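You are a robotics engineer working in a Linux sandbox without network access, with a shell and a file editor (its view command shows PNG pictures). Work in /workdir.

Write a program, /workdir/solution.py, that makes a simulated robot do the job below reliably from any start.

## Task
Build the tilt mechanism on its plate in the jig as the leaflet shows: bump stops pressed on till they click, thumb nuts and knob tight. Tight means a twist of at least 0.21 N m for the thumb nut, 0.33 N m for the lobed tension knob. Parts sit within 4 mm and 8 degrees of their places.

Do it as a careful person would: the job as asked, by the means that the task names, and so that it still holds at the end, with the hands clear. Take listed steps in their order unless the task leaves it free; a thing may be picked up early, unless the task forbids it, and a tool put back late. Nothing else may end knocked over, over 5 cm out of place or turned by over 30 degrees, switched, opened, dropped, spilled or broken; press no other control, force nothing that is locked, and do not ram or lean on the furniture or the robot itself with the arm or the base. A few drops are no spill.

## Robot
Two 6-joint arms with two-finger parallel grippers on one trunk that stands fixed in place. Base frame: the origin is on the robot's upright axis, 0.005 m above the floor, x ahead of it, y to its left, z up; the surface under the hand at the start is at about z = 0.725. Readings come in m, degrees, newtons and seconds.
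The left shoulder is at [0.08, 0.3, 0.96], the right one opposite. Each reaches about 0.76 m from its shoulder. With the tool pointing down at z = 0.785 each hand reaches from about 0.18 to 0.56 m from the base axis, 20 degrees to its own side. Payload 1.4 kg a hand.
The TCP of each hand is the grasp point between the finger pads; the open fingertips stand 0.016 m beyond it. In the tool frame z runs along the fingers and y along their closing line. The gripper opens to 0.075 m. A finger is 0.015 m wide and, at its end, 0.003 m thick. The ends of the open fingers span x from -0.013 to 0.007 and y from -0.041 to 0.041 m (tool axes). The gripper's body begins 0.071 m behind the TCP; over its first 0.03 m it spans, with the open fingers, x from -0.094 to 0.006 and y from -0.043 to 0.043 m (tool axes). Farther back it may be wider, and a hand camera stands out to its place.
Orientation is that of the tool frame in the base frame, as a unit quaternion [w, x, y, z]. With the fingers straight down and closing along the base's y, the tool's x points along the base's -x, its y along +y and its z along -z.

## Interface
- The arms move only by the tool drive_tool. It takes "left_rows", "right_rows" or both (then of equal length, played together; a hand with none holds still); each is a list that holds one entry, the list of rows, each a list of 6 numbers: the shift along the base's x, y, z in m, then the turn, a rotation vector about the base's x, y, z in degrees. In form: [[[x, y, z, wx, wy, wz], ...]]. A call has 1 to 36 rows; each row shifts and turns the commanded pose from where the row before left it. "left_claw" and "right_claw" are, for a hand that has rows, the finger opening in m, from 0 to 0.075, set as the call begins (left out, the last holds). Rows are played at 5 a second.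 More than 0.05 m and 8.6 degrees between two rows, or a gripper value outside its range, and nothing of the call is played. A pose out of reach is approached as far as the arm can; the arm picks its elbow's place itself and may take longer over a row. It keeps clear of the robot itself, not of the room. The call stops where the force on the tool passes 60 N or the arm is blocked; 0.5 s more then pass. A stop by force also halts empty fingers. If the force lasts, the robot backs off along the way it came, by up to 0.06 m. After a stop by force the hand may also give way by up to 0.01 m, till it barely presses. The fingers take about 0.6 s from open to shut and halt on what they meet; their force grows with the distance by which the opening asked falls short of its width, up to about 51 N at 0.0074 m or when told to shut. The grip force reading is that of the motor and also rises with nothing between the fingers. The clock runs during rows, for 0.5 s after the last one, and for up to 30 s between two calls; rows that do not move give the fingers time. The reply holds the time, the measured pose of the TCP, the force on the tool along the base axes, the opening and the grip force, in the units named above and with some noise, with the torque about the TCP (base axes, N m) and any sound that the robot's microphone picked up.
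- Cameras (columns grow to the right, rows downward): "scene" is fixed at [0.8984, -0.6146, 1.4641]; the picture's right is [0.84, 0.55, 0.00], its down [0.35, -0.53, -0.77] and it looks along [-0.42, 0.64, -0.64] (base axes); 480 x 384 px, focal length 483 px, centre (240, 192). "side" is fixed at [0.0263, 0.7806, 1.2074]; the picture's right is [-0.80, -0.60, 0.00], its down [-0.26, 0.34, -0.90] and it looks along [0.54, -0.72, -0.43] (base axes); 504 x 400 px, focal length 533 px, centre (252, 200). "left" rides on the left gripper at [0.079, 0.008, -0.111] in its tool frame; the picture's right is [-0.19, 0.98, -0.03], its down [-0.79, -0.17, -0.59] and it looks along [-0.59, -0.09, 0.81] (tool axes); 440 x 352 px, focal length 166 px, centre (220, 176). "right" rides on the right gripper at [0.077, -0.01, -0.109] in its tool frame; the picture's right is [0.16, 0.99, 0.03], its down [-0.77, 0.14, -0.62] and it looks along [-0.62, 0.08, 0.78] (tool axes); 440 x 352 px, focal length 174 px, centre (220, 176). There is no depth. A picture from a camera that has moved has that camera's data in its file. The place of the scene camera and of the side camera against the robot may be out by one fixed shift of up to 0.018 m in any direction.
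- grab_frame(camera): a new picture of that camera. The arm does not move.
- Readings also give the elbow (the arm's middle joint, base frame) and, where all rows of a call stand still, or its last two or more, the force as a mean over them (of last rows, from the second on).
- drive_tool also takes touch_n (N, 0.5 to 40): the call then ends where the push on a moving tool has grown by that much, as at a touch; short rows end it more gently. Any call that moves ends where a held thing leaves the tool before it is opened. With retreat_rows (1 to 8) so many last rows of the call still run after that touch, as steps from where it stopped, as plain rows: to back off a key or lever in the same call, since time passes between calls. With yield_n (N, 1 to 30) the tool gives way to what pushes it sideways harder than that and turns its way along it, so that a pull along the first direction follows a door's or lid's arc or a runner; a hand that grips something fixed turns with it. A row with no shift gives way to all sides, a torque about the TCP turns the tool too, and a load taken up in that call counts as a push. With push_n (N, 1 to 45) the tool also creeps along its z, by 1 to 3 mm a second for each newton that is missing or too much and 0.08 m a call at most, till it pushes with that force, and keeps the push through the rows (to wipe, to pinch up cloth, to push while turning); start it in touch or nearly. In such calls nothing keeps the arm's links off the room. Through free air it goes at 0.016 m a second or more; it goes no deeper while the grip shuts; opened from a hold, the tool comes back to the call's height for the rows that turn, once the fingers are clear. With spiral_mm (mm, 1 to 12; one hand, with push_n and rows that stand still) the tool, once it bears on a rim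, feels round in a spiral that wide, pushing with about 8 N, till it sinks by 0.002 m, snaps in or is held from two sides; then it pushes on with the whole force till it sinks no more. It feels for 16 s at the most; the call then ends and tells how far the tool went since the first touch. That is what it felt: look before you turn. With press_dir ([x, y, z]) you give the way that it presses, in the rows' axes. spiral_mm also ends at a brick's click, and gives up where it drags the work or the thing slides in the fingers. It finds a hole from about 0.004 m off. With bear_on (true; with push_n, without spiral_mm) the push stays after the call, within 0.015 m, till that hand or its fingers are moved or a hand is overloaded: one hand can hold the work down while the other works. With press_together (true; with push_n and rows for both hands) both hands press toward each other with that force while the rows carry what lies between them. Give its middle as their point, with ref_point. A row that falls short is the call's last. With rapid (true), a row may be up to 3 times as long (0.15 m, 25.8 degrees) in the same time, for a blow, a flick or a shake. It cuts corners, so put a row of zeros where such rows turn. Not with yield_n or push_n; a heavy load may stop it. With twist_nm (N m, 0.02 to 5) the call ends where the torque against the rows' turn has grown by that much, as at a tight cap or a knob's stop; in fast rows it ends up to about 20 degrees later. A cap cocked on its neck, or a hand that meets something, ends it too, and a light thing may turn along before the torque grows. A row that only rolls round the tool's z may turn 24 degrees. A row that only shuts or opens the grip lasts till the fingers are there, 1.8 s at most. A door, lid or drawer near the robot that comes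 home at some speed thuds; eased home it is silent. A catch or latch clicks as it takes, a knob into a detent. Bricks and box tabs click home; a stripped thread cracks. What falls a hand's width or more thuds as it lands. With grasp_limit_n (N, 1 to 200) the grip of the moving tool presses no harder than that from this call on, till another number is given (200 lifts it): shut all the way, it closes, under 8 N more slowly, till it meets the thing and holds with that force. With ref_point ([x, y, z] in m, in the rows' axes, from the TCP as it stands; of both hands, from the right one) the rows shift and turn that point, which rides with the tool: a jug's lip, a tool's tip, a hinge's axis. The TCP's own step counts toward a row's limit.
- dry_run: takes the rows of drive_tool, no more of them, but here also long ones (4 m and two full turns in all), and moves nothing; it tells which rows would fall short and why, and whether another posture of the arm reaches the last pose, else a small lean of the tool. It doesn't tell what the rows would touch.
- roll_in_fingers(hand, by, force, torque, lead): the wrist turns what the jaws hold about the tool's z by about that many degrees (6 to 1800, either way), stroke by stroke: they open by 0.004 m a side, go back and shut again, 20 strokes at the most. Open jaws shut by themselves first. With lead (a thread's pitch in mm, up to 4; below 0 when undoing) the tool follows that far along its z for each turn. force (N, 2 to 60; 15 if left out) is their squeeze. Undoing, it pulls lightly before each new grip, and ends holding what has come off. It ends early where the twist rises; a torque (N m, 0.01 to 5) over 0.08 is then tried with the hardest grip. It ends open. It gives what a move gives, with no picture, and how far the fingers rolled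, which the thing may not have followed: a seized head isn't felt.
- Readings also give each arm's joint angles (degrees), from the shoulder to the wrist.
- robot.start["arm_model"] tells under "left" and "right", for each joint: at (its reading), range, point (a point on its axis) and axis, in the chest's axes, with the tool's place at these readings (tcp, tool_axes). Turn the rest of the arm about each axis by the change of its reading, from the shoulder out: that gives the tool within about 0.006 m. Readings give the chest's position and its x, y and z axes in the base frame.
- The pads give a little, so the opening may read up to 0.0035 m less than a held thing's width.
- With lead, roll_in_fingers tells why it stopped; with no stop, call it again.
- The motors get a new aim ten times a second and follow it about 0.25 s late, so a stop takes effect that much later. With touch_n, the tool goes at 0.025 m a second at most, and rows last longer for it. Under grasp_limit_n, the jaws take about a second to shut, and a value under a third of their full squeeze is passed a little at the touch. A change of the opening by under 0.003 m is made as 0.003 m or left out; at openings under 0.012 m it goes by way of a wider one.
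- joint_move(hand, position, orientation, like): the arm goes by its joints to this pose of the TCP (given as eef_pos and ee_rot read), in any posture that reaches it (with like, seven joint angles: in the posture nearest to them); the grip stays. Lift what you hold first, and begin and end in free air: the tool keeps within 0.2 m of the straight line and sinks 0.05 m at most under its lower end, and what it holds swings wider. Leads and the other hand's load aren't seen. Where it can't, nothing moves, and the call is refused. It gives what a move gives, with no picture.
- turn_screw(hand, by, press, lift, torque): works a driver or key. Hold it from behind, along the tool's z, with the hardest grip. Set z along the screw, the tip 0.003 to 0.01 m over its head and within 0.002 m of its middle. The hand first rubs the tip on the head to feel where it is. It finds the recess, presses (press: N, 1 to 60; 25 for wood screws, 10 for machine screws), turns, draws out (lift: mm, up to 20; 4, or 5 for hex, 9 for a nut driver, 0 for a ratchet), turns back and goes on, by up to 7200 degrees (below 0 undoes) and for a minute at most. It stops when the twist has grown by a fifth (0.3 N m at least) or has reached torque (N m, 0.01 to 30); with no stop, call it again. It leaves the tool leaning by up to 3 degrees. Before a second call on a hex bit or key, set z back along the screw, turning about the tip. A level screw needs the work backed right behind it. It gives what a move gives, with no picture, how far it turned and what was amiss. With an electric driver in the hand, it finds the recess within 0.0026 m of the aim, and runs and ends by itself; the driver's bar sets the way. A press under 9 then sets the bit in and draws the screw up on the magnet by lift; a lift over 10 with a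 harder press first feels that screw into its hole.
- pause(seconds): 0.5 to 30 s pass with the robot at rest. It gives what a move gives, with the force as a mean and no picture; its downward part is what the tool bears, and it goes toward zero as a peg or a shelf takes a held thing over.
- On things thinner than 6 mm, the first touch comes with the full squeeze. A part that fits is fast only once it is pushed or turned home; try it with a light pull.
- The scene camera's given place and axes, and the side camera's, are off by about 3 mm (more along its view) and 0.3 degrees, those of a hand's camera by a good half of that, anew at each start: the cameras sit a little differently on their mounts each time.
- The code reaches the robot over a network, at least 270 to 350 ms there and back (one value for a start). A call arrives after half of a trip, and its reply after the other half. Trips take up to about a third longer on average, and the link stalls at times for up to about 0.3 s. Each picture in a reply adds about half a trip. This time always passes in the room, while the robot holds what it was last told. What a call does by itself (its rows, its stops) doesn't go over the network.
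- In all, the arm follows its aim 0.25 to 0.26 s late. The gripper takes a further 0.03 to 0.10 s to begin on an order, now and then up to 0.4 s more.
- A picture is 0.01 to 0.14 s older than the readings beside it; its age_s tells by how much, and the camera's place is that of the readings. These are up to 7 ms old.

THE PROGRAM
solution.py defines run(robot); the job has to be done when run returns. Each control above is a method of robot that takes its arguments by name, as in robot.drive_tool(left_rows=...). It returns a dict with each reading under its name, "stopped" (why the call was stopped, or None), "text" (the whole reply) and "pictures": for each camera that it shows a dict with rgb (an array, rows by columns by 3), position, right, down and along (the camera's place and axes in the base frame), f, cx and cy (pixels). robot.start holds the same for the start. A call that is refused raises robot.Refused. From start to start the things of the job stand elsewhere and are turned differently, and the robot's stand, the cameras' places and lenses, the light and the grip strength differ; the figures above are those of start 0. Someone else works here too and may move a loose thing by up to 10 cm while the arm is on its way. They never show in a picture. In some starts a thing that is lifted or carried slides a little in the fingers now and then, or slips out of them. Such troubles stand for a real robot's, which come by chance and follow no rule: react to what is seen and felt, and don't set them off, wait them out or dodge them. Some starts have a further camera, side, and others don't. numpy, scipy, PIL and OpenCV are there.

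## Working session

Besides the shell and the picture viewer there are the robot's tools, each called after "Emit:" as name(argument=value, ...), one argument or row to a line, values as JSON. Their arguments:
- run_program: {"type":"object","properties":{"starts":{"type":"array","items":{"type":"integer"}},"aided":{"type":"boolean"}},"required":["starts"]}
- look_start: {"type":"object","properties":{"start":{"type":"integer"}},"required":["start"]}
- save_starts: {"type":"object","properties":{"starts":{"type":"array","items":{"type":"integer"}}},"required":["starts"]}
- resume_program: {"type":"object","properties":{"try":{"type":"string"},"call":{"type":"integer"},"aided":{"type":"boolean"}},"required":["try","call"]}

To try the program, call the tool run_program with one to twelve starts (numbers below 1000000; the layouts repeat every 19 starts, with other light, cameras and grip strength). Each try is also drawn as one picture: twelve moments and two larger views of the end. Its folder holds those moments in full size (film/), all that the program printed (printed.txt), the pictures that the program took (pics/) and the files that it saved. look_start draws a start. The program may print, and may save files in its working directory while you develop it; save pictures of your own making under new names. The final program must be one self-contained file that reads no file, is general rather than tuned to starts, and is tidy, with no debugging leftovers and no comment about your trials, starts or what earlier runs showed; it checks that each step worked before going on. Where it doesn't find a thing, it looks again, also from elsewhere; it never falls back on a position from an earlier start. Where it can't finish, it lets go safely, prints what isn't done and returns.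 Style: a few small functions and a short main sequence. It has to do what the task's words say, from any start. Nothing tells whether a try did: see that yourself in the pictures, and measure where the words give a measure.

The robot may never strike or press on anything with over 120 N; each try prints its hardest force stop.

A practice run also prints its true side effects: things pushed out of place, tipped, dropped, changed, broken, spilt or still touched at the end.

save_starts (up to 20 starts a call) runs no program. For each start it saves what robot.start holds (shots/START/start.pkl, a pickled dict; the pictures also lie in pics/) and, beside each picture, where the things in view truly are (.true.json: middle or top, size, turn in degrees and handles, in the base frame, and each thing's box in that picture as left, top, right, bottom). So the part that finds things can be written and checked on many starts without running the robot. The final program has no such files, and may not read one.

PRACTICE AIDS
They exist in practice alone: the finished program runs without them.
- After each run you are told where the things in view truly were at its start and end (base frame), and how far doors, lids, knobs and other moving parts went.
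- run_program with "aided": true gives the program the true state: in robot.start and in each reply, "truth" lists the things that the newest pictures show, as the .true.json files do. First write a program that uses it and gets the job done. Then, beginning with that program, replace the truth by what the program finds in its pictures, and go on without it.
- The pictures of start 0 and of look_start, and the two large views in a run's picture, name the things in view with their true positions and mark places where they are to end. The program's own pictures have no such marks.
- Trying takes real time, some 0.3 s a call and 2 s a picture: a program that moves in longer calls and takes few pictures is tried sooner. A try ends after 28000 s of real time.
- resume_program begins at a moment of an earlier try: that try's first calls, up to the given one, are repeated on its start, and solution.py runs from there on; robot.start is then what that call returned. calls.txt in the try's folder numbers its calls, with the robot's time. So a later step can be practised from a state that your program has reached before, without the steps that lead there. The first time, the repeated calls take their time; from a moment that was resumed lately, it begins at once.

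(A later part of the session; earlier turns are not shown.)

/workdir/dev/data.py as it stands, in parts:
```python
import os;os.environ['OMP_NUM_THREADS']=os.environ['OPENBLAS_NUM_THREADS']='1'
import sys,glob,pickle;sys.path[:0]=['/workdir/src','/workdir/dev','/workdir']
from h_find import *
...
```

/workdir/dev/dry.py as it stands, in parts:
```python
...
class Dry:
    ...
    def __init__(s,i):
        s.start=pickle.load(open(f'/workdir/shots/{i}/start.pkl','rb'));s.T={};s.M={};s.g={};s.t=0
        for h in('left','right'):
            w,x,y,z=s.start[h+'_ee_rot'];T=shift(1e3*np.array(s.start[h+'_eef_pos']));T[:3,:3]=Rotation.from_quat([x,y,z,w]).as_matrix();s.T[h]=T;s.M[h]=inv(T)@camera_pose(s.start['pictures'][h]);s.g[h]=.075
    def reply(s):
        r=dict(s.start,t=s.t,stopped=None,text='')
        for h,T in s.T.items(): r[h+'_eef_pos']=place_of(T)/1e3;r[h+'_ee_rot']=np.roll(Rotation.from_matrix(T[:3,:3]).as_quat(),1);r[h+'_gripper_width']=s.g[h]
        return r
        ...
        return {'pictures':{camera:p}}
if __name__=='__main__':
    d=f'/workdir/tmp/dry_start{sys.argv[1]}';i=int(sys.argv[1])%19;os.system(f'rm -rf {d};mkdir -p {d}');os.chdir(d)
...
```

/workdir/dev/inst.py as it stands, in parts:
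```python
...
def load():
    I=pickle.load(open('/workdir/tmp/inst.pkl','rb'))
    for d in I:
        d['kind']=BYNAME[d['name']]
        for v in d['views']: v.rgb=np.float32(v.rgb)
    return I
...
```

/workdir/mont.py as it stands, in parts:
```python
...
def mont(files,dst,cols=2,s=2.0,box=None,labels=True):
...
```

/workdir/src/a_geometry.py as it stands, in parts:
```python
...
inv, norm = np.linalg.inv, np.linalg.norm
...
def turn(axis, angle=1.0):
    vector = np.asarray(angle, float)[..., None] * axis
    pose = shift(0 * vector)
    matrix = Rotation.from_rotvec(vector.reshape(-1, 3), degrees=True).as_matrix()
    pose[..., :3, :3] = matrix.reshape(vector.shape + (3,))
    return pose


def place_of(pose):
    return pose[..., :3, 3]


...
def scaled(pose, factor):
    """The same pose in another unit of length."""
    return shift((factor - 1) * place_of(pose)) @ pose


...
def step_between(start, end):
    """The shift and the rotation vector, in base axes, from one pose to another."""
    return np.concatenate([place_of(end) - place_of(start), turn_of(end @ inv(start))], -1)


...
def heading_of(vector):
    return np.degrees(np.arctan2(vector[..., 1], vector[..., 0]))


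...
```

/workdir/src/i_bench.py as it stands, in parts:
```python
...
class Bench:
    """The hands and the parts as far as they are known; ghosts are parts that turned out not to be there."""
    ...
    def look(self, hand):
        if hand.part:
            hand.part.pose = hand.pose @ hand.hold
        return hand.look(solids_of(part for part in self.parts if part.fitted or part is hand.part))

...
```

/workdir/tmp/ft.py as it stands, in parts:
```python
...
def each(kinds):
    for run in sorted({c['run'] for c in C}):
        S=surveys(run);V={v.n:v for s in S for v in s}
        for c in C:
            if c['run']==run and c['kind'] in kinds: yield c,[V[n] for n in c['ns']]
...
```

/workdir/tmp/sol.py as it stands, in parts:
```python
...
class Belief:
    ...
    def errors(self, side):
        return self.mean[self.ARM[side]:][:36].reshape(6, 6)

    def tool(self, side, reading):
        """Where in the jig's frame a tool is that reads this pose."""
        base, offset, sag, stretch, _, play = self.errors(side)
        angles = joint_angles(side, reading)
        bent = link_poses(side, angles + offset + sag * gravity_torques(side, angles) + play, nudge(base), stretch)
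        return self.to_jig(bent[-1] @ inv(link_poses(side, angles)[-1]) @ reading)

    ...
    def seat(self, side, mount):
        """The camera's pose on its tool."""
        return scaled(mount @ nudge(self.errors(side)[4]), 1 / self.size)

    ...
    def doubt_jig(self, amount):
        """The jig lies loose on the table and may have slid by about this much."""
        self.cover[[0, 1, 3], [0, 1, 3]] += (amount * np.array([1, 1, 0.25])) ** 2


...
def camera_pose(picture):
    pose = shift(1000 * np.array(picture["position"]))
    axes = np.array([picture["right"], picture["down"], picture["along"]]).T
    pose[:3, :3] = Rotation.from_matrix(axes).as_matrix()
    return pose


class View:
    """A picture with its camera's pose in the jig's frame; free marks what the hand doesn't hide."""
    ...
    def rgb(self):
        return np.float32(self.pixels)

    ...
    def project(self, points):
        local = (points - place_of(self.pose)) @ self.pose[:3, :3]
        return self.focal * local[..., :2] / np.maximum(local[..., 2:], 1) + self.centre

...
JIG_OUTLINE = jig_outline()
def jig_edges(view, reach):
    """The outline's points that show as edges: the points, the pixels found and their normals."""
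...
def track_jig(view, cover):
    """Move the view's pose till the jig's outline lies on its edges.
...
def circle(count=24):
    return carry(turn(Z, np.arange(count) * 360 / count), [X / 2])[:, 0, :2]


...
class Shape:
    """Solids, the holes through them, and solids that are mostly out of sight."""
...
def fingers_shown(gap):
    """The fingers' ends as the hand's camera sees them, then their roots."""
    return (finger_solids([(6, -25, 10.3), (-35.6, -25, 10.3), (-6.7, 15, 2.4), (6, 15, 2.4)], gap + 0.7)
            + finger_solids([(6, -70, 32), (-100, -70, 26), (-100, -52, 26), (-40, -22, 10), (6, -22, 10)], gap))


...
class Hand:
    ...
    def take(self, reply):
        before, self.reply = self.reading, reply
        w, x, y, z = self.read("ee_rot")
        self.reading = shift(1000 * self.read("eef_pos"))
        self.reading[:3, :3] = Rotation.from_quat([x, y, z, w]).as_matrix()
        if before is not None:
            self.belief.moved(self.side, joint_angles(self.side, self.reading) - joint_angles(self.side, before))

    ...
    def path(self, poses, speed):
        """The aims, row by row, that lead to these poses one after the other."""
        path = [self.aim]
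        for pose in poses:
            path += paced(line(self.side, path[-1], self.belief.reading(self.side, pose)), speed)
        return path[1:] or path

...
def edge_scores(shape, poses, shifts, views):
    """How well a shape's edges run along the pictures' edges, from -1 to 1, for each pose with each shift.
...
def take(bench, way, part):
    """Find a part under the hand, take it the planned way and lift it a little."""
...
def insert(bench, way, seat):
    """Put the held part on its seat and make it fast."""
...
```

View /workdir/tmp/a.png

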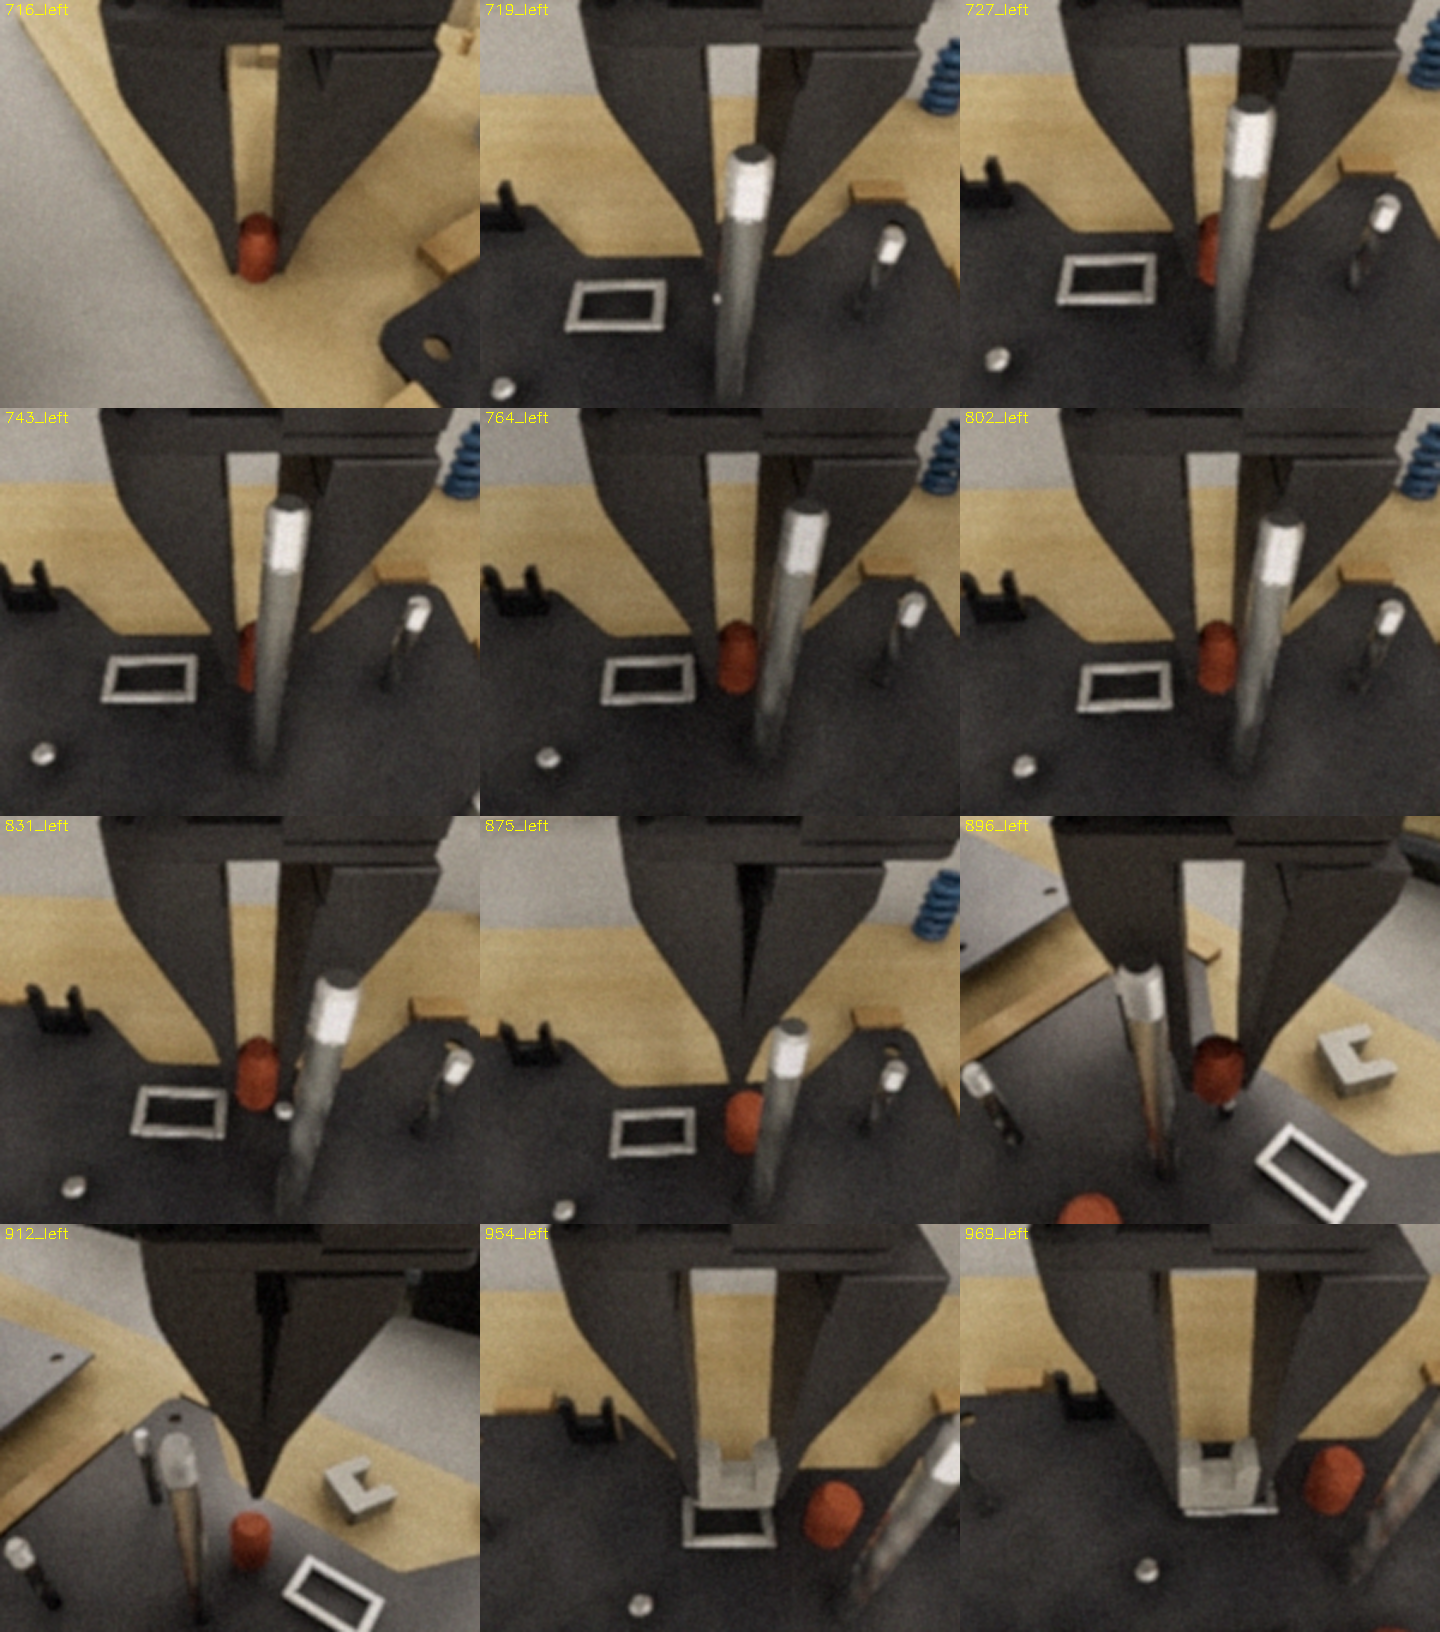

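Emit:
save_starts(
  starts=[105],
)

```text
shots/105: start.pkl, pics/000_scene.true.json, pics/000_right.true.json, pics/000_left.true.json, pics/000_side.true.json
```

```bash
cd /workdir && cat > dev/rp.py <<'E'
"replay the pictures of a self-contained run through the belief: rp.py START PICDIR [last]"
import sys;sys.path.insert(0,'/workdir/dev')
from data import *
from i_bench import *
import json
def replay(i,d,last=9999,each=None):
    class R: start=pickle.load(open(f'/workdir/shots/{i}/start.pkl','rb'))
    r=R();B=Bench(r);H={h.side:h for h in B.hands};out=[];gf=d+'/gaps.pkl';gaps=pickle.load(open(gf,'rb')) if os.path.exists(gf) else {};prev=0
    for f in sorted(glob.glob(d+'/*.png'),key=lambda f:int(os.path.basename(f).split('_')[0])):
        n,side=os.path.basename(f)[:-4].split('_');n=int(n)
        if n==0 or side not in H: continue
        if n>last: break
        p=json.load(open(f[:-3]+'json'));p['rgb']=cv2.imread(f)[...,::-1].copy();h=H[side];T=camera_pose(p)@inv(h.mount)
        if n not in gaps:
            v=View(p,scaled(B.belief.seat(side,h.mount),B.belief.size));sc=[]
            for g in GAPS: sc.append(edge_scores(FS[g],np.eye(4)[None],np.zeros((1,3)),[v])[0,0])
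            gaps[n]=75 if n<56 else GAPS[np.argmax(sc)]
        if n-prev>50 and n<900:
            B.belief.mean[[0,1,3]]=398,0,0;B.belief.doubt_jig(10)
        prev=n
        h.take({side+'_ee_rot':np.roll(Rotation.from_matrix(T[:3,:3]).as_quat(),1),side+'_eef_pos':place_of(T)/1e3,side+'_gripper_width':gaps[n]/1e3})
        r.grab_frame=lambda camera:{'pictures':{camera:p}}
        v=h.look([]);v.n,v.side,v.tool,v.gap,v.jig,v.err=n,side,h.pose,h.gap,B.belief.mean[:5].copy(),B.belief.errors(side).copy();out.append(v)
        if each: each(B,v)
    pickle.dump(gaps,open(gf,'wb'));return out
GAPS=list(range(0,50,2))+[54,60,66,75];FS={}
for g in GAPS:
    FS[g]=s=Shape(fingers_shown(g)[:2]);s.sharp[:]=False
if __name__=='__main__':
    V=replay(int(sys.argv[1]),sys.argv[2],int(sys.argv[3]))
    for v in V: v.hand=None
    pickle.dump(V,open('/workdir/tmp/rp.pkl','wb'))
E
time python3 dev/rp.py 105 tmp/pics105 1100 && cat > tmp/r2.py <<'E'
import sys;sys.path.insert(0,'/workdir/dev')
from data import *
V=pickle.load(open('tmp/rp.pkl','rb'))
for v in V:
    if v.side=='left' and (v.n<12 or v.n==27 or v.n>650): print(v.n,v.agree,'g%.0f'%v.gap,place_of(v.tool).round(1),v.miss.round(1),v.jig.round(2),v.err[4,:3].round(1))
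E
python3 tmp/r2.py | sed -E 's/ +/ /g' | head -60
```

```text
3 97 g80 [-225.4 319.9 156. ] [-5.3 5.2 13.7 1.8 -0.8 -3.3] [557.95 25.12 735.94 5.26 0.94] [-0.7 1.5 2.4]
6 74 g79 [-166.4 473.6 137.8] [ 2.8 -6.7 -8.7 -1. 0.2 0. ] [561.5 24.34 739.92 6.72 0.95] [-0.7 1.5 2.5]
9 70 g78 [ 44.1 416.6 142.2] [-4.3 3.2 -0.8 0.5 0.4 0.6] [558.56 22.92 738.86 6.14 0.96] [-0.6 1.4 2.4]
11 50 g79 [130.6 404.2 142.4] [ 1. 1. -0.9 0.1 0.1 0.2] [556.98 24.18 739.65 6.01 0.95] [-0.6 1.5 2.4]
651 30 g80 [210.7 101.5 133.2] [ 0.8 1.3 -0.2 0. 0. 0.2] [399.93 -4.26 741.78 -0.14 0.94] [-0.8 0.9 2.3]
653 129 g80 [ 84.2 102.3 128.3] [ 0. 1.2 -0.7 -0.1 0. 0.1] [400. -4.34 741.77 -0.14 0.94] [-0.8 0.9 2.3]
655 98 g80 [-135. 145.4 132.7] [ 0.1 -0.5 0.3 -0.1 -0. 0.2] [400.01 -4.37 741.77 -0.17 0.94] [-0.8 0.9 2.3]
657 156 g80 [-89.2 186.8 131.4] [ 0.1 -0.1 -0.5 -0.1 -0.1 -0.2] [400.05 -4.3 741.74 -0.15 0.94] [-0.8 0.9 2.3]
659 120 g80 [-46.9 230.9 130.1] [ 1. -0.2 -0.8 -0. 0.1 -0.1] [400. -4.25 741.72 -0.13 0.94] [-0.8 0.9 2.3]
692 85 g80 [-63.1 298.8 73.4] [-0.2 -0.5 -0.4 0. 0.1 0.1] [400.24 -4.17 741.73 -0.1 0.94] [-0.8 0.9 2.3]
694 160 g80 [-56. 213.2 65. ] [ 0.2 0.1 -0.4 0. -0. 0. ] [400.24 -4.14 741.73 -0.09 0.94] [-0.8 0.9 2.3]
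696 52 g80 [ 96.5 309.2 60. ] [ 0.1 -1.2 -0.1 0. 0. -0.1] [400.22 -4.12 741.74 -0.09 0.94] [-0.8 0.9 2.3]
699 113 g80 [ 12.6 168.2 63.7] [-0.1 0.5 -0.2 0. -0. 0.1] [400.22 -4.13 741.74 -0.09 0.94] [-0.8 0.9 2.3]
708 55 g41 [-98. 160.6 45. ] [-0.1 -0.4 -0.1 0. 0. 0.1] [400.2 -4.08 741.74 -0.1 0.94] [-0.8 0.9 2.3]
711 48 g41 [-97.9 159.9 21.6] [ 0.2 -0.1 -0.2 0. 0. 0. ] [400.19 -4.08 741.76 -0.1 0.94] [-0.8 0.9 2.3]
716 79 g13 [-98.6 160.2 18.2] [-0.1 0.4 0. -0. 0. 0.1] [400.21 -4.1 741.73 -0.1 0.94] [-0.8 0.9 2.3]
719 92 g15 [ 37.5 -35.7 39.6] [ 0.2 0.2 0.2 -0. -0.1 0.1] [400.23 -4.14 741.74 -0.1 0.94] [-0.8 0.9 2.3]
727 108 g13 [ 32.2 -32. 31.7] [-0.8 0.1 -0.1 -0. -0. -0.1] [400.27 -4.22 741.73 -0.11 0.94] [-0.8 0.9 2.3]
735 124 g0 [ 24.3 -31.8 33.6] [ 0.5 0.7 0.2 -0.1 -0.1 0. ] [400.27 -4.24 741.74 -0.11 0.94] [-0.8 0.9 2.3]
743 121 g13 [ 26.5 -31.8 34.4] [-1. -0.3 0. -0.1 0. -0.1] [400.3 -4.31 741.73 -0.12 0.94] [-0.8 0.9 2.3]
750 113 g0 [ 27.9 -32.4 35.3] [ 0.7 0.3 -0.1 -0. -0. 0. ] [400.29 -4.27 741.74 -0.12 0.94] [-0.8 0.9 2.3]
756 114 g13 [ 26.3 -25. 33. ] [-0.7 -0.4 -0.1 -0. -0. -0.1] [400.3 -4.3 741.74 -0.12 0.94] [-0.8 0.9 2.3]
764 117 g13 [ 25.3 -25.5 35.6] [ 0.2 0.3 0.2 -0.1 -0. 0. ] [400.3 -4.31 741.74 -0.12 0.94] [-0.8 0.9 2.3]
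772 120 g15 [ 26.6 -27. 37.1] [ 0.5 0.3 -0. -0. -0. 0. ] [400.29 -4.29 741.74 -0.12 0.94] [-0.8 0.9 2.3]
780 120 g13 [ 24.5 -25.4 33.3] [-0.8 -0.7 -0.1 -0. -0. -0.1] [400.3 -4.31 741.74 -0.12 0.94] [-0.8 0.9 2.3]
788 118 g13 [ 26. -25.5 34.4] [ 0.2 0.6 -0.2 -0. 0. 0.1] [400.3 -4.31 741.74 -0.12 0.94] [-0.8 0.9 2.3]
794 122 g13 [ 25.2 -25.6 34.9] [-0.2 -0. -0.2 -0. -0. -0. ] [400.3 -4.32 741.74 -0.12 0.94] [-0.8 0.9 2.3]
802 124 g13 [ 27.4 -26.5 36.8] [ 0.4 0.7 0.4 -0. -0.1 0.1] [400.3 -4.34 741.75 -0.12 0.94] [-0.8 0.9 2.3]
811 70 g13 [-96.9 168.8 32.4] [-0.1 -0.5 0. -0. 0. 0.1] [400.31 -4.36 741.75 -0.13 0.94] [-0.8 0.9 2.3]
818 65 g43 [-97.4 169.1 54.3] [ 0.4 0.4 -0.1 0. 0. 0.1] [400.3 -4.36 741.75 -0.13 0.94] [-0.8 0.9 2.3]
820 90 g41 [-97.9 173.7 55.8] [ 0.5 0.9 0. -0. 0. -0.2] [400.24 -4.34 741.79 -0.12 0.94] [-0.8 0.9 2.3]
823 71 g41 [-96.4 167.8 24.5] [ 0.2 0.3 0.1 -0.1 -0. -0.1] [400.22 -4.35 741.79 -0.12 0.94] [-0.8 0.9 2.3]
828 56 g13 [-96.3 166.6 19. ] [ 0.2 -0.6 -0.1 -0. 0. 0.1] [400.22 -4.34 741.8 -0.12 0.94] [-0.8 0.9 2.3]
831 93 g13 [ 35.6 -21.1 40.2] [ 0.3 -0.3 0.2 -0. -0. 0.1] [400.21 -4.35 741.81 -0.12 0.94] [-0.8 0.9 2.3]
839 109 g15 [ 30. -27.2 34. ] [ 0.2 0.2 -0.2 -0. -0. -0. ] [400.21 -4.34 741.81 -0.12 0.94] [-0.8 0.9 2.3]
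848 110 g13 [ 28.3 -24.5 32.7] [-1. -0.5 0.1 -0. 0. -0. ] [400.23 -4.38 741.8 -0.13 0.94] [-0.8 0.9 2.3]
854 116 g15 [ 29.7 -25.5 33.5] [ 0.5 0.6 -0.9 -0. 0.1 0.1] [400.22 -4.36 741.81 -0.12 0.94] [-0.8 0.9 2.3]
860 114 g13 [ 30.9 -26.1 35.8] [-0.1 0.1 0.7 -0.1 -0.1 -0.1] [400.23 -4.37 741.81 -0.13 0.94] [-0.8 0.9 2.3]
875 124 g4 [ 29.1 -25.3 59.5] [ 0.9 0.3 0.1 -0.1 -0. 0. ] [400.22 -4.35 741.79 -0.12 0.94] [-0.8 0.9 2.3]
882 139 g0 [ 26.5 -25.2 72.2] [-0.1 0.2 -0.2 -0. 0. -0. ] [400.22 -4.35 741.8 -0.12 0.94] [-0.8 0.9 2.3]
884 59 g41 [-37.4 208.4 59. ] [ 0.1 -0.4 -0.1 -0. 0. -0. ] [400.19 -4.35 741.81 -0.12 0.94] [-0.8 0.9 2.3]
887 47 g41 [-43.5 203.6 23.5] [-0.4 -0.6 -0. -0. 0. -0.1] [400.18 -4.35 741.83 -0.13 0.94] [-0.8 0.9 2.3]
892 62 g13 [-42.6 204.7 18.3] [ 0.4 1. 0.1 -0. -0. 0.2] [400.2 -4.35 741.8 -0.13 0.94] [-0.8 0.9 2.3]
896 105 g17 [-29.1 -36.7 42.5] [ 0.4 0.1 0.1 -0.1 -0. -0. ] [400.15 -4.34 741.82 -0.12 0.94] [-0.8 0.9 2.3]
912 141 g0 [-32.4 -31.6 63.9] [-0.5 -1.1 -0.3 -0.1 0.1 -0.1] [400.19 -4.36 741.8 -0.13 0.94] [-0.8 0.9 2.3]
922 139 g0 [-33.9 -29.1 73.3] [ 0.2 -0.4 -0.4 0. 0. -0.1] [400.18 -4.35 741.8 -0.13 0.94] [-0.8 0.9 2.3]
944 81 g49 [ 32.7 157.4 59.8] [-0.4 -0.1 0.1 -0. -0.1 0. ] [400.17 -4.22 741.65 -0.12 0.94] [-0.8 0.9 2.3]
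947 74 g49 [ 28. 155.8 28. ] [-0.7 -0.1 0.1 -0. -0.1 -0. ] [400.19 -4.23 741.62 -0.13 0.94] [-0.8 0.9 2.3]
951 75 g23 [ 28.2 157.2 21.4] [-0.1 -0.3 0. -0. -0. -0. ] [400.19 -4.24 741.61 -0.13 0.94] [-0.8 0.9 2.3]
954 91 g26 [36.7 2.2 40.7] [ 0.1 -0.6 -0.1 -0. -0.1 -0. ] [400.19 -4.23 741.63 -0.13 0.94] [-0.8 0.9 2.3]
962 108 g23 [32.6 4.4 35.6] [-0.2 -0.1 -0.1 -0. -0. -0.1] [400.19 -4.24 741.63 -0.13 0.94] [-0.8 0.9 2.3]
969 108 g23 [28.9 9.6 32.8] [-0.6 -0.9 0. -0.1 -0.1 -0.1] [400.2 -4.25 741.63 -0.13 0.94] [-0.8 0.9 2.3]
975 107 g26 [28.6 12. 35. ] [ 0.1 0.1 -0.2 -0. 0. -0. ] [400.2 -4.25 741.63 -0.13 0.94] [-0.8 0.9 2.3]
982 109 g26 [27. 10.3 33.4] [-0.2 -0. -0.1 -0. 0. -0. ] [400.2 -4.25 741.63 -0.13 0.94] [-0.8 0.9 2.3]
990 112 g26 [28.8 10. 37.2] [ 0.4 0.3 0.2 -0. -0. -0. ] [400.2 -4.24 741.63 -0.13 0.94] [-0.8 0.9 2.3]
998 112 g26 [29.1 10.7 34.3] [ 0.7 0.5 -0.2 -0. 0. 0.1] [400.2 -4.23 741.63 -0.13 0.94] [-0.8 0.9 2.3]
1004 110 g26 [26.8 10.9 34.6] [-0.7 -0.6 -0. -0. -0. -0.1] [400.2 -4.24 741.63 -0.13 0.94] [-0.8 0.9 2.3]
1013 105 g26 [28.8 12. 36. ] [-0.3 -0.7 0.1 -0. -0. -0.1] [400.21 -4.25 741.63 -0.13 0.94] [-0.8 0.9 2.3]
1021 95 g23 [27.7 9.4 31.4] [ 0.7 -0.8 -0.3 -0.1 -0. -0. ] [400.22 -4.23 741.65 -0.13 0.94] [-0.8 0.9 2.3]
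1029 110 g23 [26.1 13.2 33.7] [ 0.1 1.1 0.1 -0. 0. 0.1] [400.21 -4.24 741.64 -0.13 0.94] [-0.8 0.9 2.3]
real	0m24.408s
user	0m23.217s
sys	0m1.036s
```

```bash
cd /workdir && cat > tmp/r3.py <<'E'
import sys;sys.path.insert(0,'/workdir/dev')
from data import *
V={v.n:v for v in pickle.load(open('tmp/rp.pkl','rb'))};ims=[]
for n in (750,962):
    v=V[n];im=cv2.resize(np.uint8(v.rgb[...,::-1]*(0.6+0.4*v.free[...,None])),None,fx=3,fy=3,interpolation=cv2.INTER_CUBIC)
    P,F,N=jig_edges(v,8)
    for q in v.project(JIG_OUTLINE[0]): cv2.circle(im,tuple(((q+.5)*3).clip(-99,9999).astype(int)),1,(255,0,255),-1)
    for q in F: cv2.circle(im,tuple(((q+.5)*3).astype(int)),1,(0,255,0),-1)
    ims.append(im[::-1,::-1][250:])
mont(ims,'tmp/a.png',1,1)
E
python3 tmp/r3.py
```

```text
(no output)
```

View /workdir/tmp/a.png

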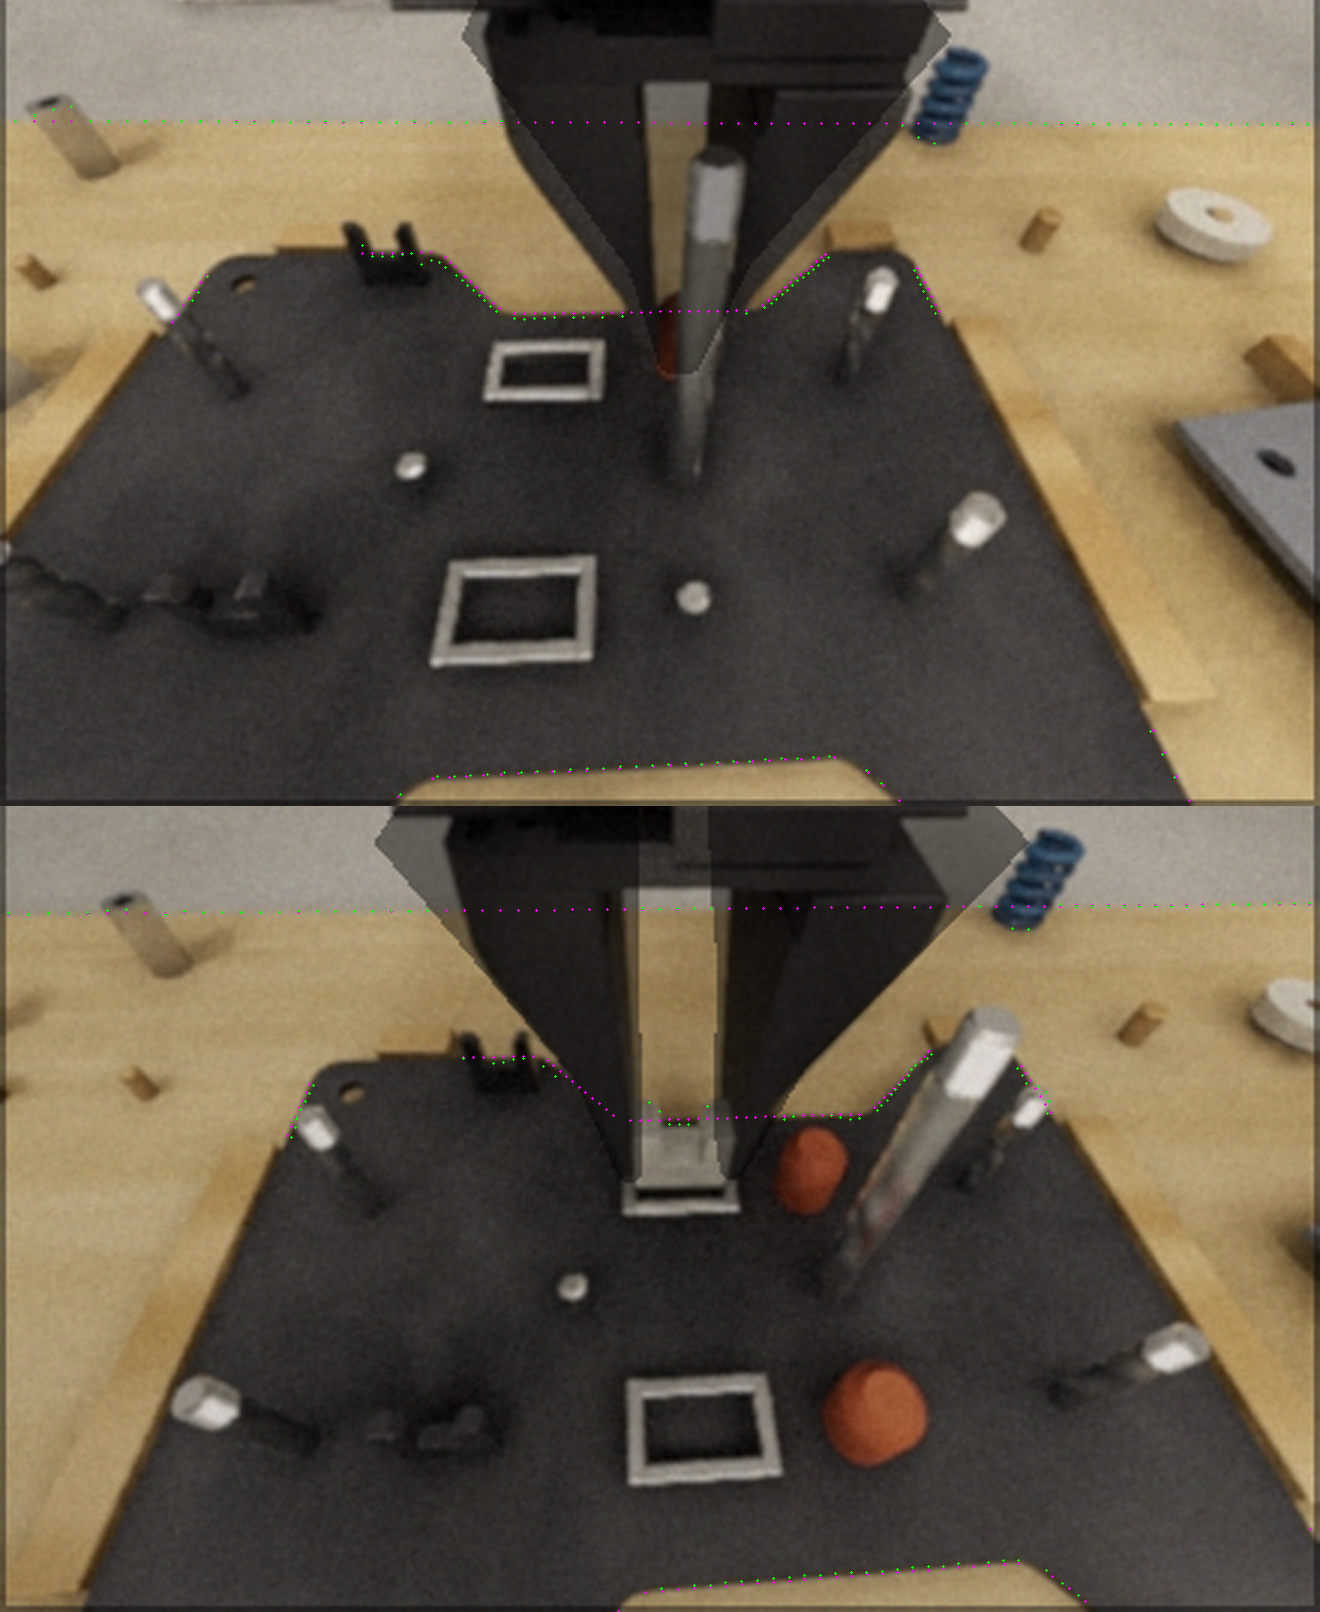

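```bash
cd /workdir && python3 dev/rp.py 105 tmp/pics105 2700 && cat > tmp/r4.py <<'E'
import sys;sys.path.insert(0,'/workdir/dev')
from data import *
V=pickle.load(open('tmp/rp.pkl','rb'))
for v in V:
    if v.side=='left' and 715<v.n<1900 and abs(v.tool[1,3])<70 and v.tool[2,3]<90:
        T=v.tool;hd=heading_of(T[:3,1])-90;ln=np.degrees(np.arcsin((turn(Z,-hd)@T)[0,2]));side=np.degrees(np.arcsin(T[2,1]))
        print('%d g%.0f %.0f,%.0f,%.0f h%.1f l%.1f s%.1f'%(v.n,v.gap,*place_of(T),hd,ln,side),end=' | ')
E
python3 tmp/r4.py
```

```text
719 g15 37,-36,40 h0.2 l6.3 s-0.9 | 727 g13 32,-32,32 h-0.3 l4.8 s-0.3 | 735 g0 24,-32,34 h-0.2 l5.5 s-0.4 | 743 g13 27,-32,34 h-0.3 l5.5 s-0.5 | 750 g0 28,-32,35 h-0.4 l5.5 s-0.7 | 756 g13 26,-25,33 h-2.0 l5.2 s-0.7 | 764 g13 25,-26,36 h-2.3 l5.2 s-0.6 | 772 g15 27,-27,37 h-2.4 l5.2 s-0.7 | 780 g13 25,-25,33 h-2.5 l5.2 s-0.6 | 788 g13 26,-26,34 h-2.2 l5.8 s-0.8 | 794 g13 25,-26,35 h-2.3 l5.4 s-0.3 | 802 g13 27,-27,37 h-2.3 l5.3 s-0.7 | 831 g13 36,-21,40 h3.4 l4.6 s-0.7 | 839 g15 30,-27,34 h1.1 l5.2 s-0.8 | 848 g13 28,-25,33 h1.1 l4.5 s-0.5 | 854 g15 30,-26,34 h1.1 l4.1 s-0.7 | 860 g13 31,-26,36 h1.0 l4.3 s-0.7 | 875 g4 29,-25,60 h-2.1 l4.8 s-0.8 | 882 g0 27,-25,72 h-1.9 l4.6 s-0.8 | 896 g17 -29,-37,43 h-135.3 l1.5 s1.2 | 912 g0 -32,-32,64 h-143.2 l4.2 s1.4 | 922 g0 -34,-29,73 h-143.2 l3.9 s0.5 | 954 g26 37,2,41 h0.1 l-0.1 s-0.7 | 962 g23 33,4,36 h-1.5 l1.0 s-0.6 | 969 g23 29,10,33 h-1.6 l0.5 s-0.7 | 975 g26 29,12,35 h-1.4 l0.7 s-0.7 | 982 g26 27,10,33 h-1.6 l1.3 s-0.5 | 990 g26 29,10,37 h-1.6 l1.8 s-0.9 | 998 g26 29,11,34 h-1.5 l2.8 s-0.7 | 1004 g26 27,11,35 h-1.9 l3.1 s-0.7 | 1013 g26 29,12,36 h-2.0 l2.5 s-0.9 | 1021 g23 28,9,31 h-2.2 l3.4 s-0.8 | 1029 g23 26,13,34 h-2.0 l2.6 s-0.8 | 1037 g23 25,13,32 h-2.0 l2.1 s-0.5 | 1064 g26 31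,2,36 h0.1 l1.9 s-0.4 | 1072 g26 29,6,35 h-1.7 l2.5 s-0.5 | 1079 g26 29,9,35 h-1.6 l3.4 s-0.8 | 1087 g26 29,9,35 h-1.7 l3.2 s-0.7 | 1093 g26 31,9,36 h-1.8 l3.2 s-0.6 | 1100 g26 29,10,37 h-1.8 l4.2 s-0.3 | 1109 g26 29,9,34 h-1.7 l4.5 s-0.5 | 1115 g26 28,10,34 h-1.6 l3.4 s-0.7 | 1121 g26 29,11,33 h-1.6 l3.2 s-0.7 | 1128 g23 29,12,31 h-2.3 l2.7 s-0.4 | 1136 g26 25,12,31 h-2.1 l2.9 s-0.4 | 1144 g23 30,10,35 h-1.9 l4.0 s-0.4 | 1173 g26 30,1,40 h-0.2 l4.7 s-0.7 | 1181 g26 31,5,29 h-1.4 l6.8 s-0.6 | 1189 g26 28,11,41 h-2.2 l6.4 s0.1 | 1197 g26 28,11,32 h-1.6 l7.1 s-0.5 | 1205 g23 27,10,32 h-2.1 l6.0 s-0.3 | 1213 g26 29,9,35 h-2.0 l6.1 s-0.8 | 1222 g26 31,5,29 h-1.8 l6.4 s-1.7 | 1230 g26 26,16,41 h-2.1 l6.2 s0.0 | 1238 g26 30,12,33 h-1.9 l7.1 s-0.7 | 1246 g26 26,9,34 h-2.5 l6.6 s-0.4 | 1252 g26 28,10,33 h-2.1 l6.7 s-0.8 | 1260 g26 29,10,34 h-2.0 l6.3 s-0.9 | 1288 g26 33,2,43 h1.0 l0.9 s-1.1 | 1301 g49 29,7,62 h-1.4 l1.8 s-0.8 | 1316 g13 -92,-28,38 h-143.8 l0.5 s1.5 | 1323 g36 -97,-35,63 h-143.3 l0.6 s1.7 | 1376 g11 -8,8,56 h0.1 l35.2 s-9.7 | 1382 g11 -13,7,49 h0.2 l36.1 s-9.5 | 1389 g11 -15,7,50 h0.2 l36.6 s-9.3 | 1394 g11 -15,9,47 h-0.1 l37.7 s-9.1 | 1401 g11 -12,8,50 h-0.0 l39.2 s-9.9 | 1408 g11 -15,6,47 h-0.1 l40.2 s-9.4 | 1416 g11 -14,6,47 h0.9 l41.2 s-9.8 | 1421 g11 -13,6,49 h0.2 l41.4 s-9.4 | 1428 g11 -15,6,53 h0.5 l41.8 s-9.7 | 1435 g11 -17,6,49 h1.2 l42.4 s-9.4 | 1440 g11 -17,5,51 h0.2 l42.6 s-10.1 | 1446 g11 -15,7,50 h0.9 l42.7 s-9.6 | 1533 g80 -15,34,84 h-39.1 l21.3 s-0.4 | 1536 g80 122,-68,83 h-38.5 l41.3 s-0.5 | 1759 g11 -3,7,57 h0.0 l37.3 s-9.9 | 1766 g11 -5,9,49 h-0.4 l37.7 s-9.0 | 1773 g11 -5,4,50 h-0.3 l37.6 s-9.2 | 1780 g11 -6,7,51 h-0.1 l38.1 s-9.2 | 1787 g11 -5,8,50 h0.1 l38.9 s-9.2 | 1811 g36 -5,7,77 h0.3 l39.5 s-8.9 | 1825 g15 2,36,42 h54.8 l-1.6 s0.1 | 1833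 g13 -4,38,40 h55.4 l-1.4 s0.1 | 1838 g15 -1,36,39 h55.6 l-0.8 s0.2 | 1850 g38 -0,38,58 h55.5 l0.7 s-0.2 | 1863 g9 31,55,52 h-0.2 l2.2 s-0.8 | 1875 g34 33,59,66 h-0.6 l0.9 s-1.0 | 
```

```bash
cd /workdir && cat > tmp/r5.py <<'E'
import sys;sys.path.insert(0,'/workdir/dev')
from rp import *
import f_hand
def each(B,v):
    if 715<v.n<900 or 950<v.n<1000:
        T=v.tool;w=copy(v);_,a=track_jig(w,np.diag([5,5,5,2,2,2.])**2)
        print(v.n,v.agree,place_of(T).round(1),'h%.1f'%(heading_of(T[:3,1])-90),v.miss.round(1),v.jig.round(2),'free',a,step_between(v.pose,w.pose).round(1))
        B.belief.doubt_jig(.5)
    if v.n in(632,): B.belief.doubt_jig(8)
replay(105,'tmp/pics105',1000,each)
E
python3 tmp/r5.py | sed -E 's/ +/ /g'
```

```text
716 79 [-98.6 160.2 18.2] h60.0 [-0.1 0.4 0. -0. 0. 0.1] [400.17 -4.05 741.78 -0.09 0.94] free 75 [-0.2 0.4 0.2 -0.1 -0. -0. ]
719 93 [ 37.4 -35.7 39.6] h0.2 [ 0.2 0.2 0.2 -0. -0.1 0.1] [400.28 -4.19 741.78 -0.15 0.94] free 93 [-0.2 0.7 -0.1 -0.1 -0. -0.1]
727 107 [ 32.2 -31.9 31.6] h-0.4 [-0.8 0.1 -0.1 -0. -0. -0.1] [400.73 -4.31 741.78 -0.1 0.94] free 101 [-0.1 -0. -0.2 -0. -0.1 -0. ]
735 121 [ 24.3 -31.8 33.6] h-0.2 [ 0.7 0.5 0.2 -0.1 -0.1 0. ] [400.5 -4.57 741.79 -0.1 0.94] free 124 [-0.1 0. -0.1 -0. -0. -0. ]
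743 122 [ 26.5 -31.7 34.3] h-0.3 [-1. -0.4 0.1 -0.1 0. -0. ] [401.14 -4.42 741.79 -0.11 0.94] free 121 [ 0.1 0.3 0.1 -0.1 0. -0.1]
750 117 [ 27.9 -32.4 35.2] h-0.4 [ 0.9 0.2 -0. -0. -0. 0. ] [400.5 -4.43 741.79 -0.11 0.94] free 113 [ 0. 0.1 -0. -0. 0. -0. ]
756 116 [ 26.2 -25. 33. ] h-2.0 [-0.7 -0.5 -0.1 -0. 0. -0.1] [400.83 -4.17 741.79 -0.08 0.94] free 115 [-0. 0. -0.1 -0. -0. -0. ]
764 120 [ 25.2 -25.5 35.6] h-2.3 [ 0.3 0.3 0.2 -0. -0. 0. ] [400.76 -4.42 741.79 -0.11 0.94] free 124 [ 0.1 0.2 0.1 -0. 0. -0. ]
772 121 [ 26.6 -27.1 37. ] h-2.4 [ 0.6 0.2 0. -0. -0. 0. ] [400.36 -4.53 741.79 -0.12 0.94] free 120 [-0. 0. -0. -0. -0. -0.]
780 118 [ 24.5 -25.5 33.3] h-2.5 [-0.8 -0.8 -0.1 -0. -0. -0.1] [400.8 -4.01 741.79 -0.05 0.94] free 119 [-0.1 -0. -0.1 -0. -0. -0. ]
788 121 [ 26. -25.5 34.4] h-2.2 [ 0.3 0.6 -0.2 -0. 0. 0.1] [400.68 -4.42 741.79 -0.09 0.94] free 116 [ 0. 0.2 -0.1 -0. -0. -0. ]
794 124 [ 25.2 -25.6 34.9] h-2.3 [-0.1 -0.1 -0.2 -0. 0. -0. ] [400.75 -4.33 741.8 -0.09 0.94] free 123 [-0.1 0.1 -0.1 -0. -0. -0. ]
802 120 [ 27.4 -26.5 36.8] h-2.3 [ 0.4 0.6 0.4 -0. -0. 0.1] [400.63 -4.83 741.8 -0.15 0.94] free 115 [ 0.1 0.1 0.2 -0. 0. -0. ]
811 66 [-97. 168.8 32.4] h57.6 [ 0.3 -1. 0. -0.1 0. 0. ] [400.46 -4.31 741.82 -0.18 0.94] free 69 [-0. 0.2 -0.1 -0.1 -0. -0. ]
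818 65 [-97.4 169.1 54.3] h59.8 [ 0.6 0.4 -0.1 0. 0. 0. ] [400.14 -4.52 741.82 -0.16 0.94] free 67 [ 0.1 0.3 0.1 -0.1 0. -0. ]
820 90 [-97.8 174. 55.9] h-72.1 [ 0.6 0.7 0. -0. 0. -0.3] [400.36 -4.61 741.83 -0.01 0.94] free 95 [ 0.2 0.7 -0.2 -0.1 0. -0.1]
823 73 [-96.4 168.1 24.5] h-71.8 [ 0. 0. 0.1 -0.1 -0. -0. ] [400.5 -4.65 741.83 0. 0.94] free 72 [-0.1 0.1 -0.6 -0.1 -0. -0. ]
828 54 [-96.4 166.9 19. ] h-71.8 [ 0.1 -0.5 -0.1 -0. 0. 0.1] [400.29 -4.6 741.83 -0.02 0.94] free 54 [-0.3 -0.8 -0.7 -0. -0.1 0.2]
831 91 [ 35.6 -21.1 40.2] h3.4 [ 0.2 -0.7 0.2 -0. -0. 0.2] [400.24 -4.52 741.84 -0.11 0.94] free 88 [-0. 0.1 -0. -0. -0. -0. ]
839 111 [ 30. -27.2 34.1] h1.1 [ 0.1 0.1 -0.2 -0. -0. 0. ] [400.21 -4.63 741.84 -0.1 0.94] free 112 [-0.2 -0.2 -0.4 0. -0.1 0. ]
848 109 [ 28.2 -24.5 32.7] h1.2 [-1. -0.6 0.1 -0. -0. -0. ] [400.9 -4.36 741.84 -0.11 0.94] free 120 [ 0. 0.2 0. -0. 0. -0. ]
854 115 [ 29.7 -25.5 33.5] h1.1 [ 0.6 0.6 -0.9 -0. 0.1 0.1] [400.46 -4.55 741.85 -0.16 0.94] free 116 [-0.1 0.4 -0.4 -0.1 -0.1 -0.1]
860 116 [ 30.9 -26. 35.8] h1.0 [-0.1 0. 0.7 -0.1 -0.1 -0.1] [400.62 -4.62 741.85 -0.1 0.94] free 114 [ 0.1 0.3 0.2 -0. 0. -0.1]
875 125 [ 29.2 -25.3 59.5] h-2.1 [ 0.9 0.2 0.1 -0. -0. 0. ] [400.09 -4.64 741.84 -0.13 0.94] free 125 [ 0.1 0.4 0.1 -0.1 0. -0.1]
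882 141 [ 26.5 -25.2 72.2] h-1.9 [-0.2 0.2 -0.2 -0. 0. -0.1] [400.21 -4.68 741.85 -0.11 0.94] free 139 [ 0. 0.5 -0. -0.1 0. -0.1]
884 58 [-37.4 208.4 59. ] h69.9 [ 0.1 -0.8 -0.1 -0. 0. -0. ] [400.16 -4.16 741.88 -0.08 0.94] free 60 [ 0.6 0.5 0.7 -0.2 0.1 0. ]
887 47 [-43.5 203.6 23.5] h72.3 [-0.5 -0.6 -0. -0. 0. -0.1] [400.35 -3.82 741.88 -0.08 0.94] free 48 [-0.1 0.6 0.2 -0.2 -0.1 0. ]
892 61 [-42.6 204.7 18.3] h72.5 [ 0.4 1.2 0.1 -0. -0. 0.2] [400.1 -4.63 741.87 -0.17 0.94] free 62 [ 0.2 0.4 0.6 -0.2 0. 0. ]
896 103 [-29.1 -36.6 42.6] h-135.3 [ 0.2 -0.2 0.1 -0.1 -0. -0.1] [400.1 -4.68 741.88 -0.1 0.94] free 106 [ 0.2 0.1 -0.2 -0.1 0.1 -0. ]
951 76 [ 28.1 157.2 21.5] h57.8 [-0.1 -0.3 0. -0. -0. -0.1] [400.47 -4.22 741.78 -0.17 0.94] free 72 [-0.6 0.1 -0.1 -0. -0.1 -0. ]
954 93 [36.7 2.1 40.8] h0.1 [ 0.2 -0.6 -0.1 -0. -0.1 -0.1] [400.29 -3.98 741.78 -0.14 0.94] free 100 [-0.3 -0.1 -0.4 -0. -0.1 0. ]
962 106 [32.6 4.4 35.6] h-1.5 [-0.2 0.2 -0.1 -0.1 -0. -0.1] [400.43 -4.07 741.78 -0.08 0.94] free 106 [-0.3 0.3 -0.4 -0.1 -0.1 -0. ]
969 108 [28.9 9.6 32.8] h-1.6 [-0.6 -0.8 0. -0.1 -0.1 -0.1] [400.74 -3.71 741.79 -0.06 0.94] free 108 [-0.2 0.2 -0.3 -0.1 -0.1 -0. ]
975 107 [28.7 11.9 35. ] h-1.4 [ 0.2 0.2 -0.2 -0. -0. -0. ] [400.61 -3.78 741.79 -0.04 0.94] free 106 [-0.1 0.2 -0.2 -0.1 -0.1 -0. ]
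982 107 [27. 10.3 33.4] h-1.6 [-0.2 0.1 -0.1 -0. -0. -0. ] [400.72 -3.85 741.79 -0.04 0.94] free 112 [-0.1 0.1 -0.1 -0. -0. -0. ]
990 113 [28.8 10. 37.2] h-1.6 [ 0.4 0.3 0.2 -0. -0. 0. ] [400.52 -4.08 741.79 -0.03 0.94] free 109 [-0.1 -0. -0.1 0. -0. 0. ]
998 108 [29.1 10.7 34.4] h-1.5 [ 0.7 0.5 -0.2 -0. 0. 0.1] [400.07 -4.35 741.79 -0.1 0.94] free 112 [-0. 0.1 -0.1 -0. -0. -0. ]
```

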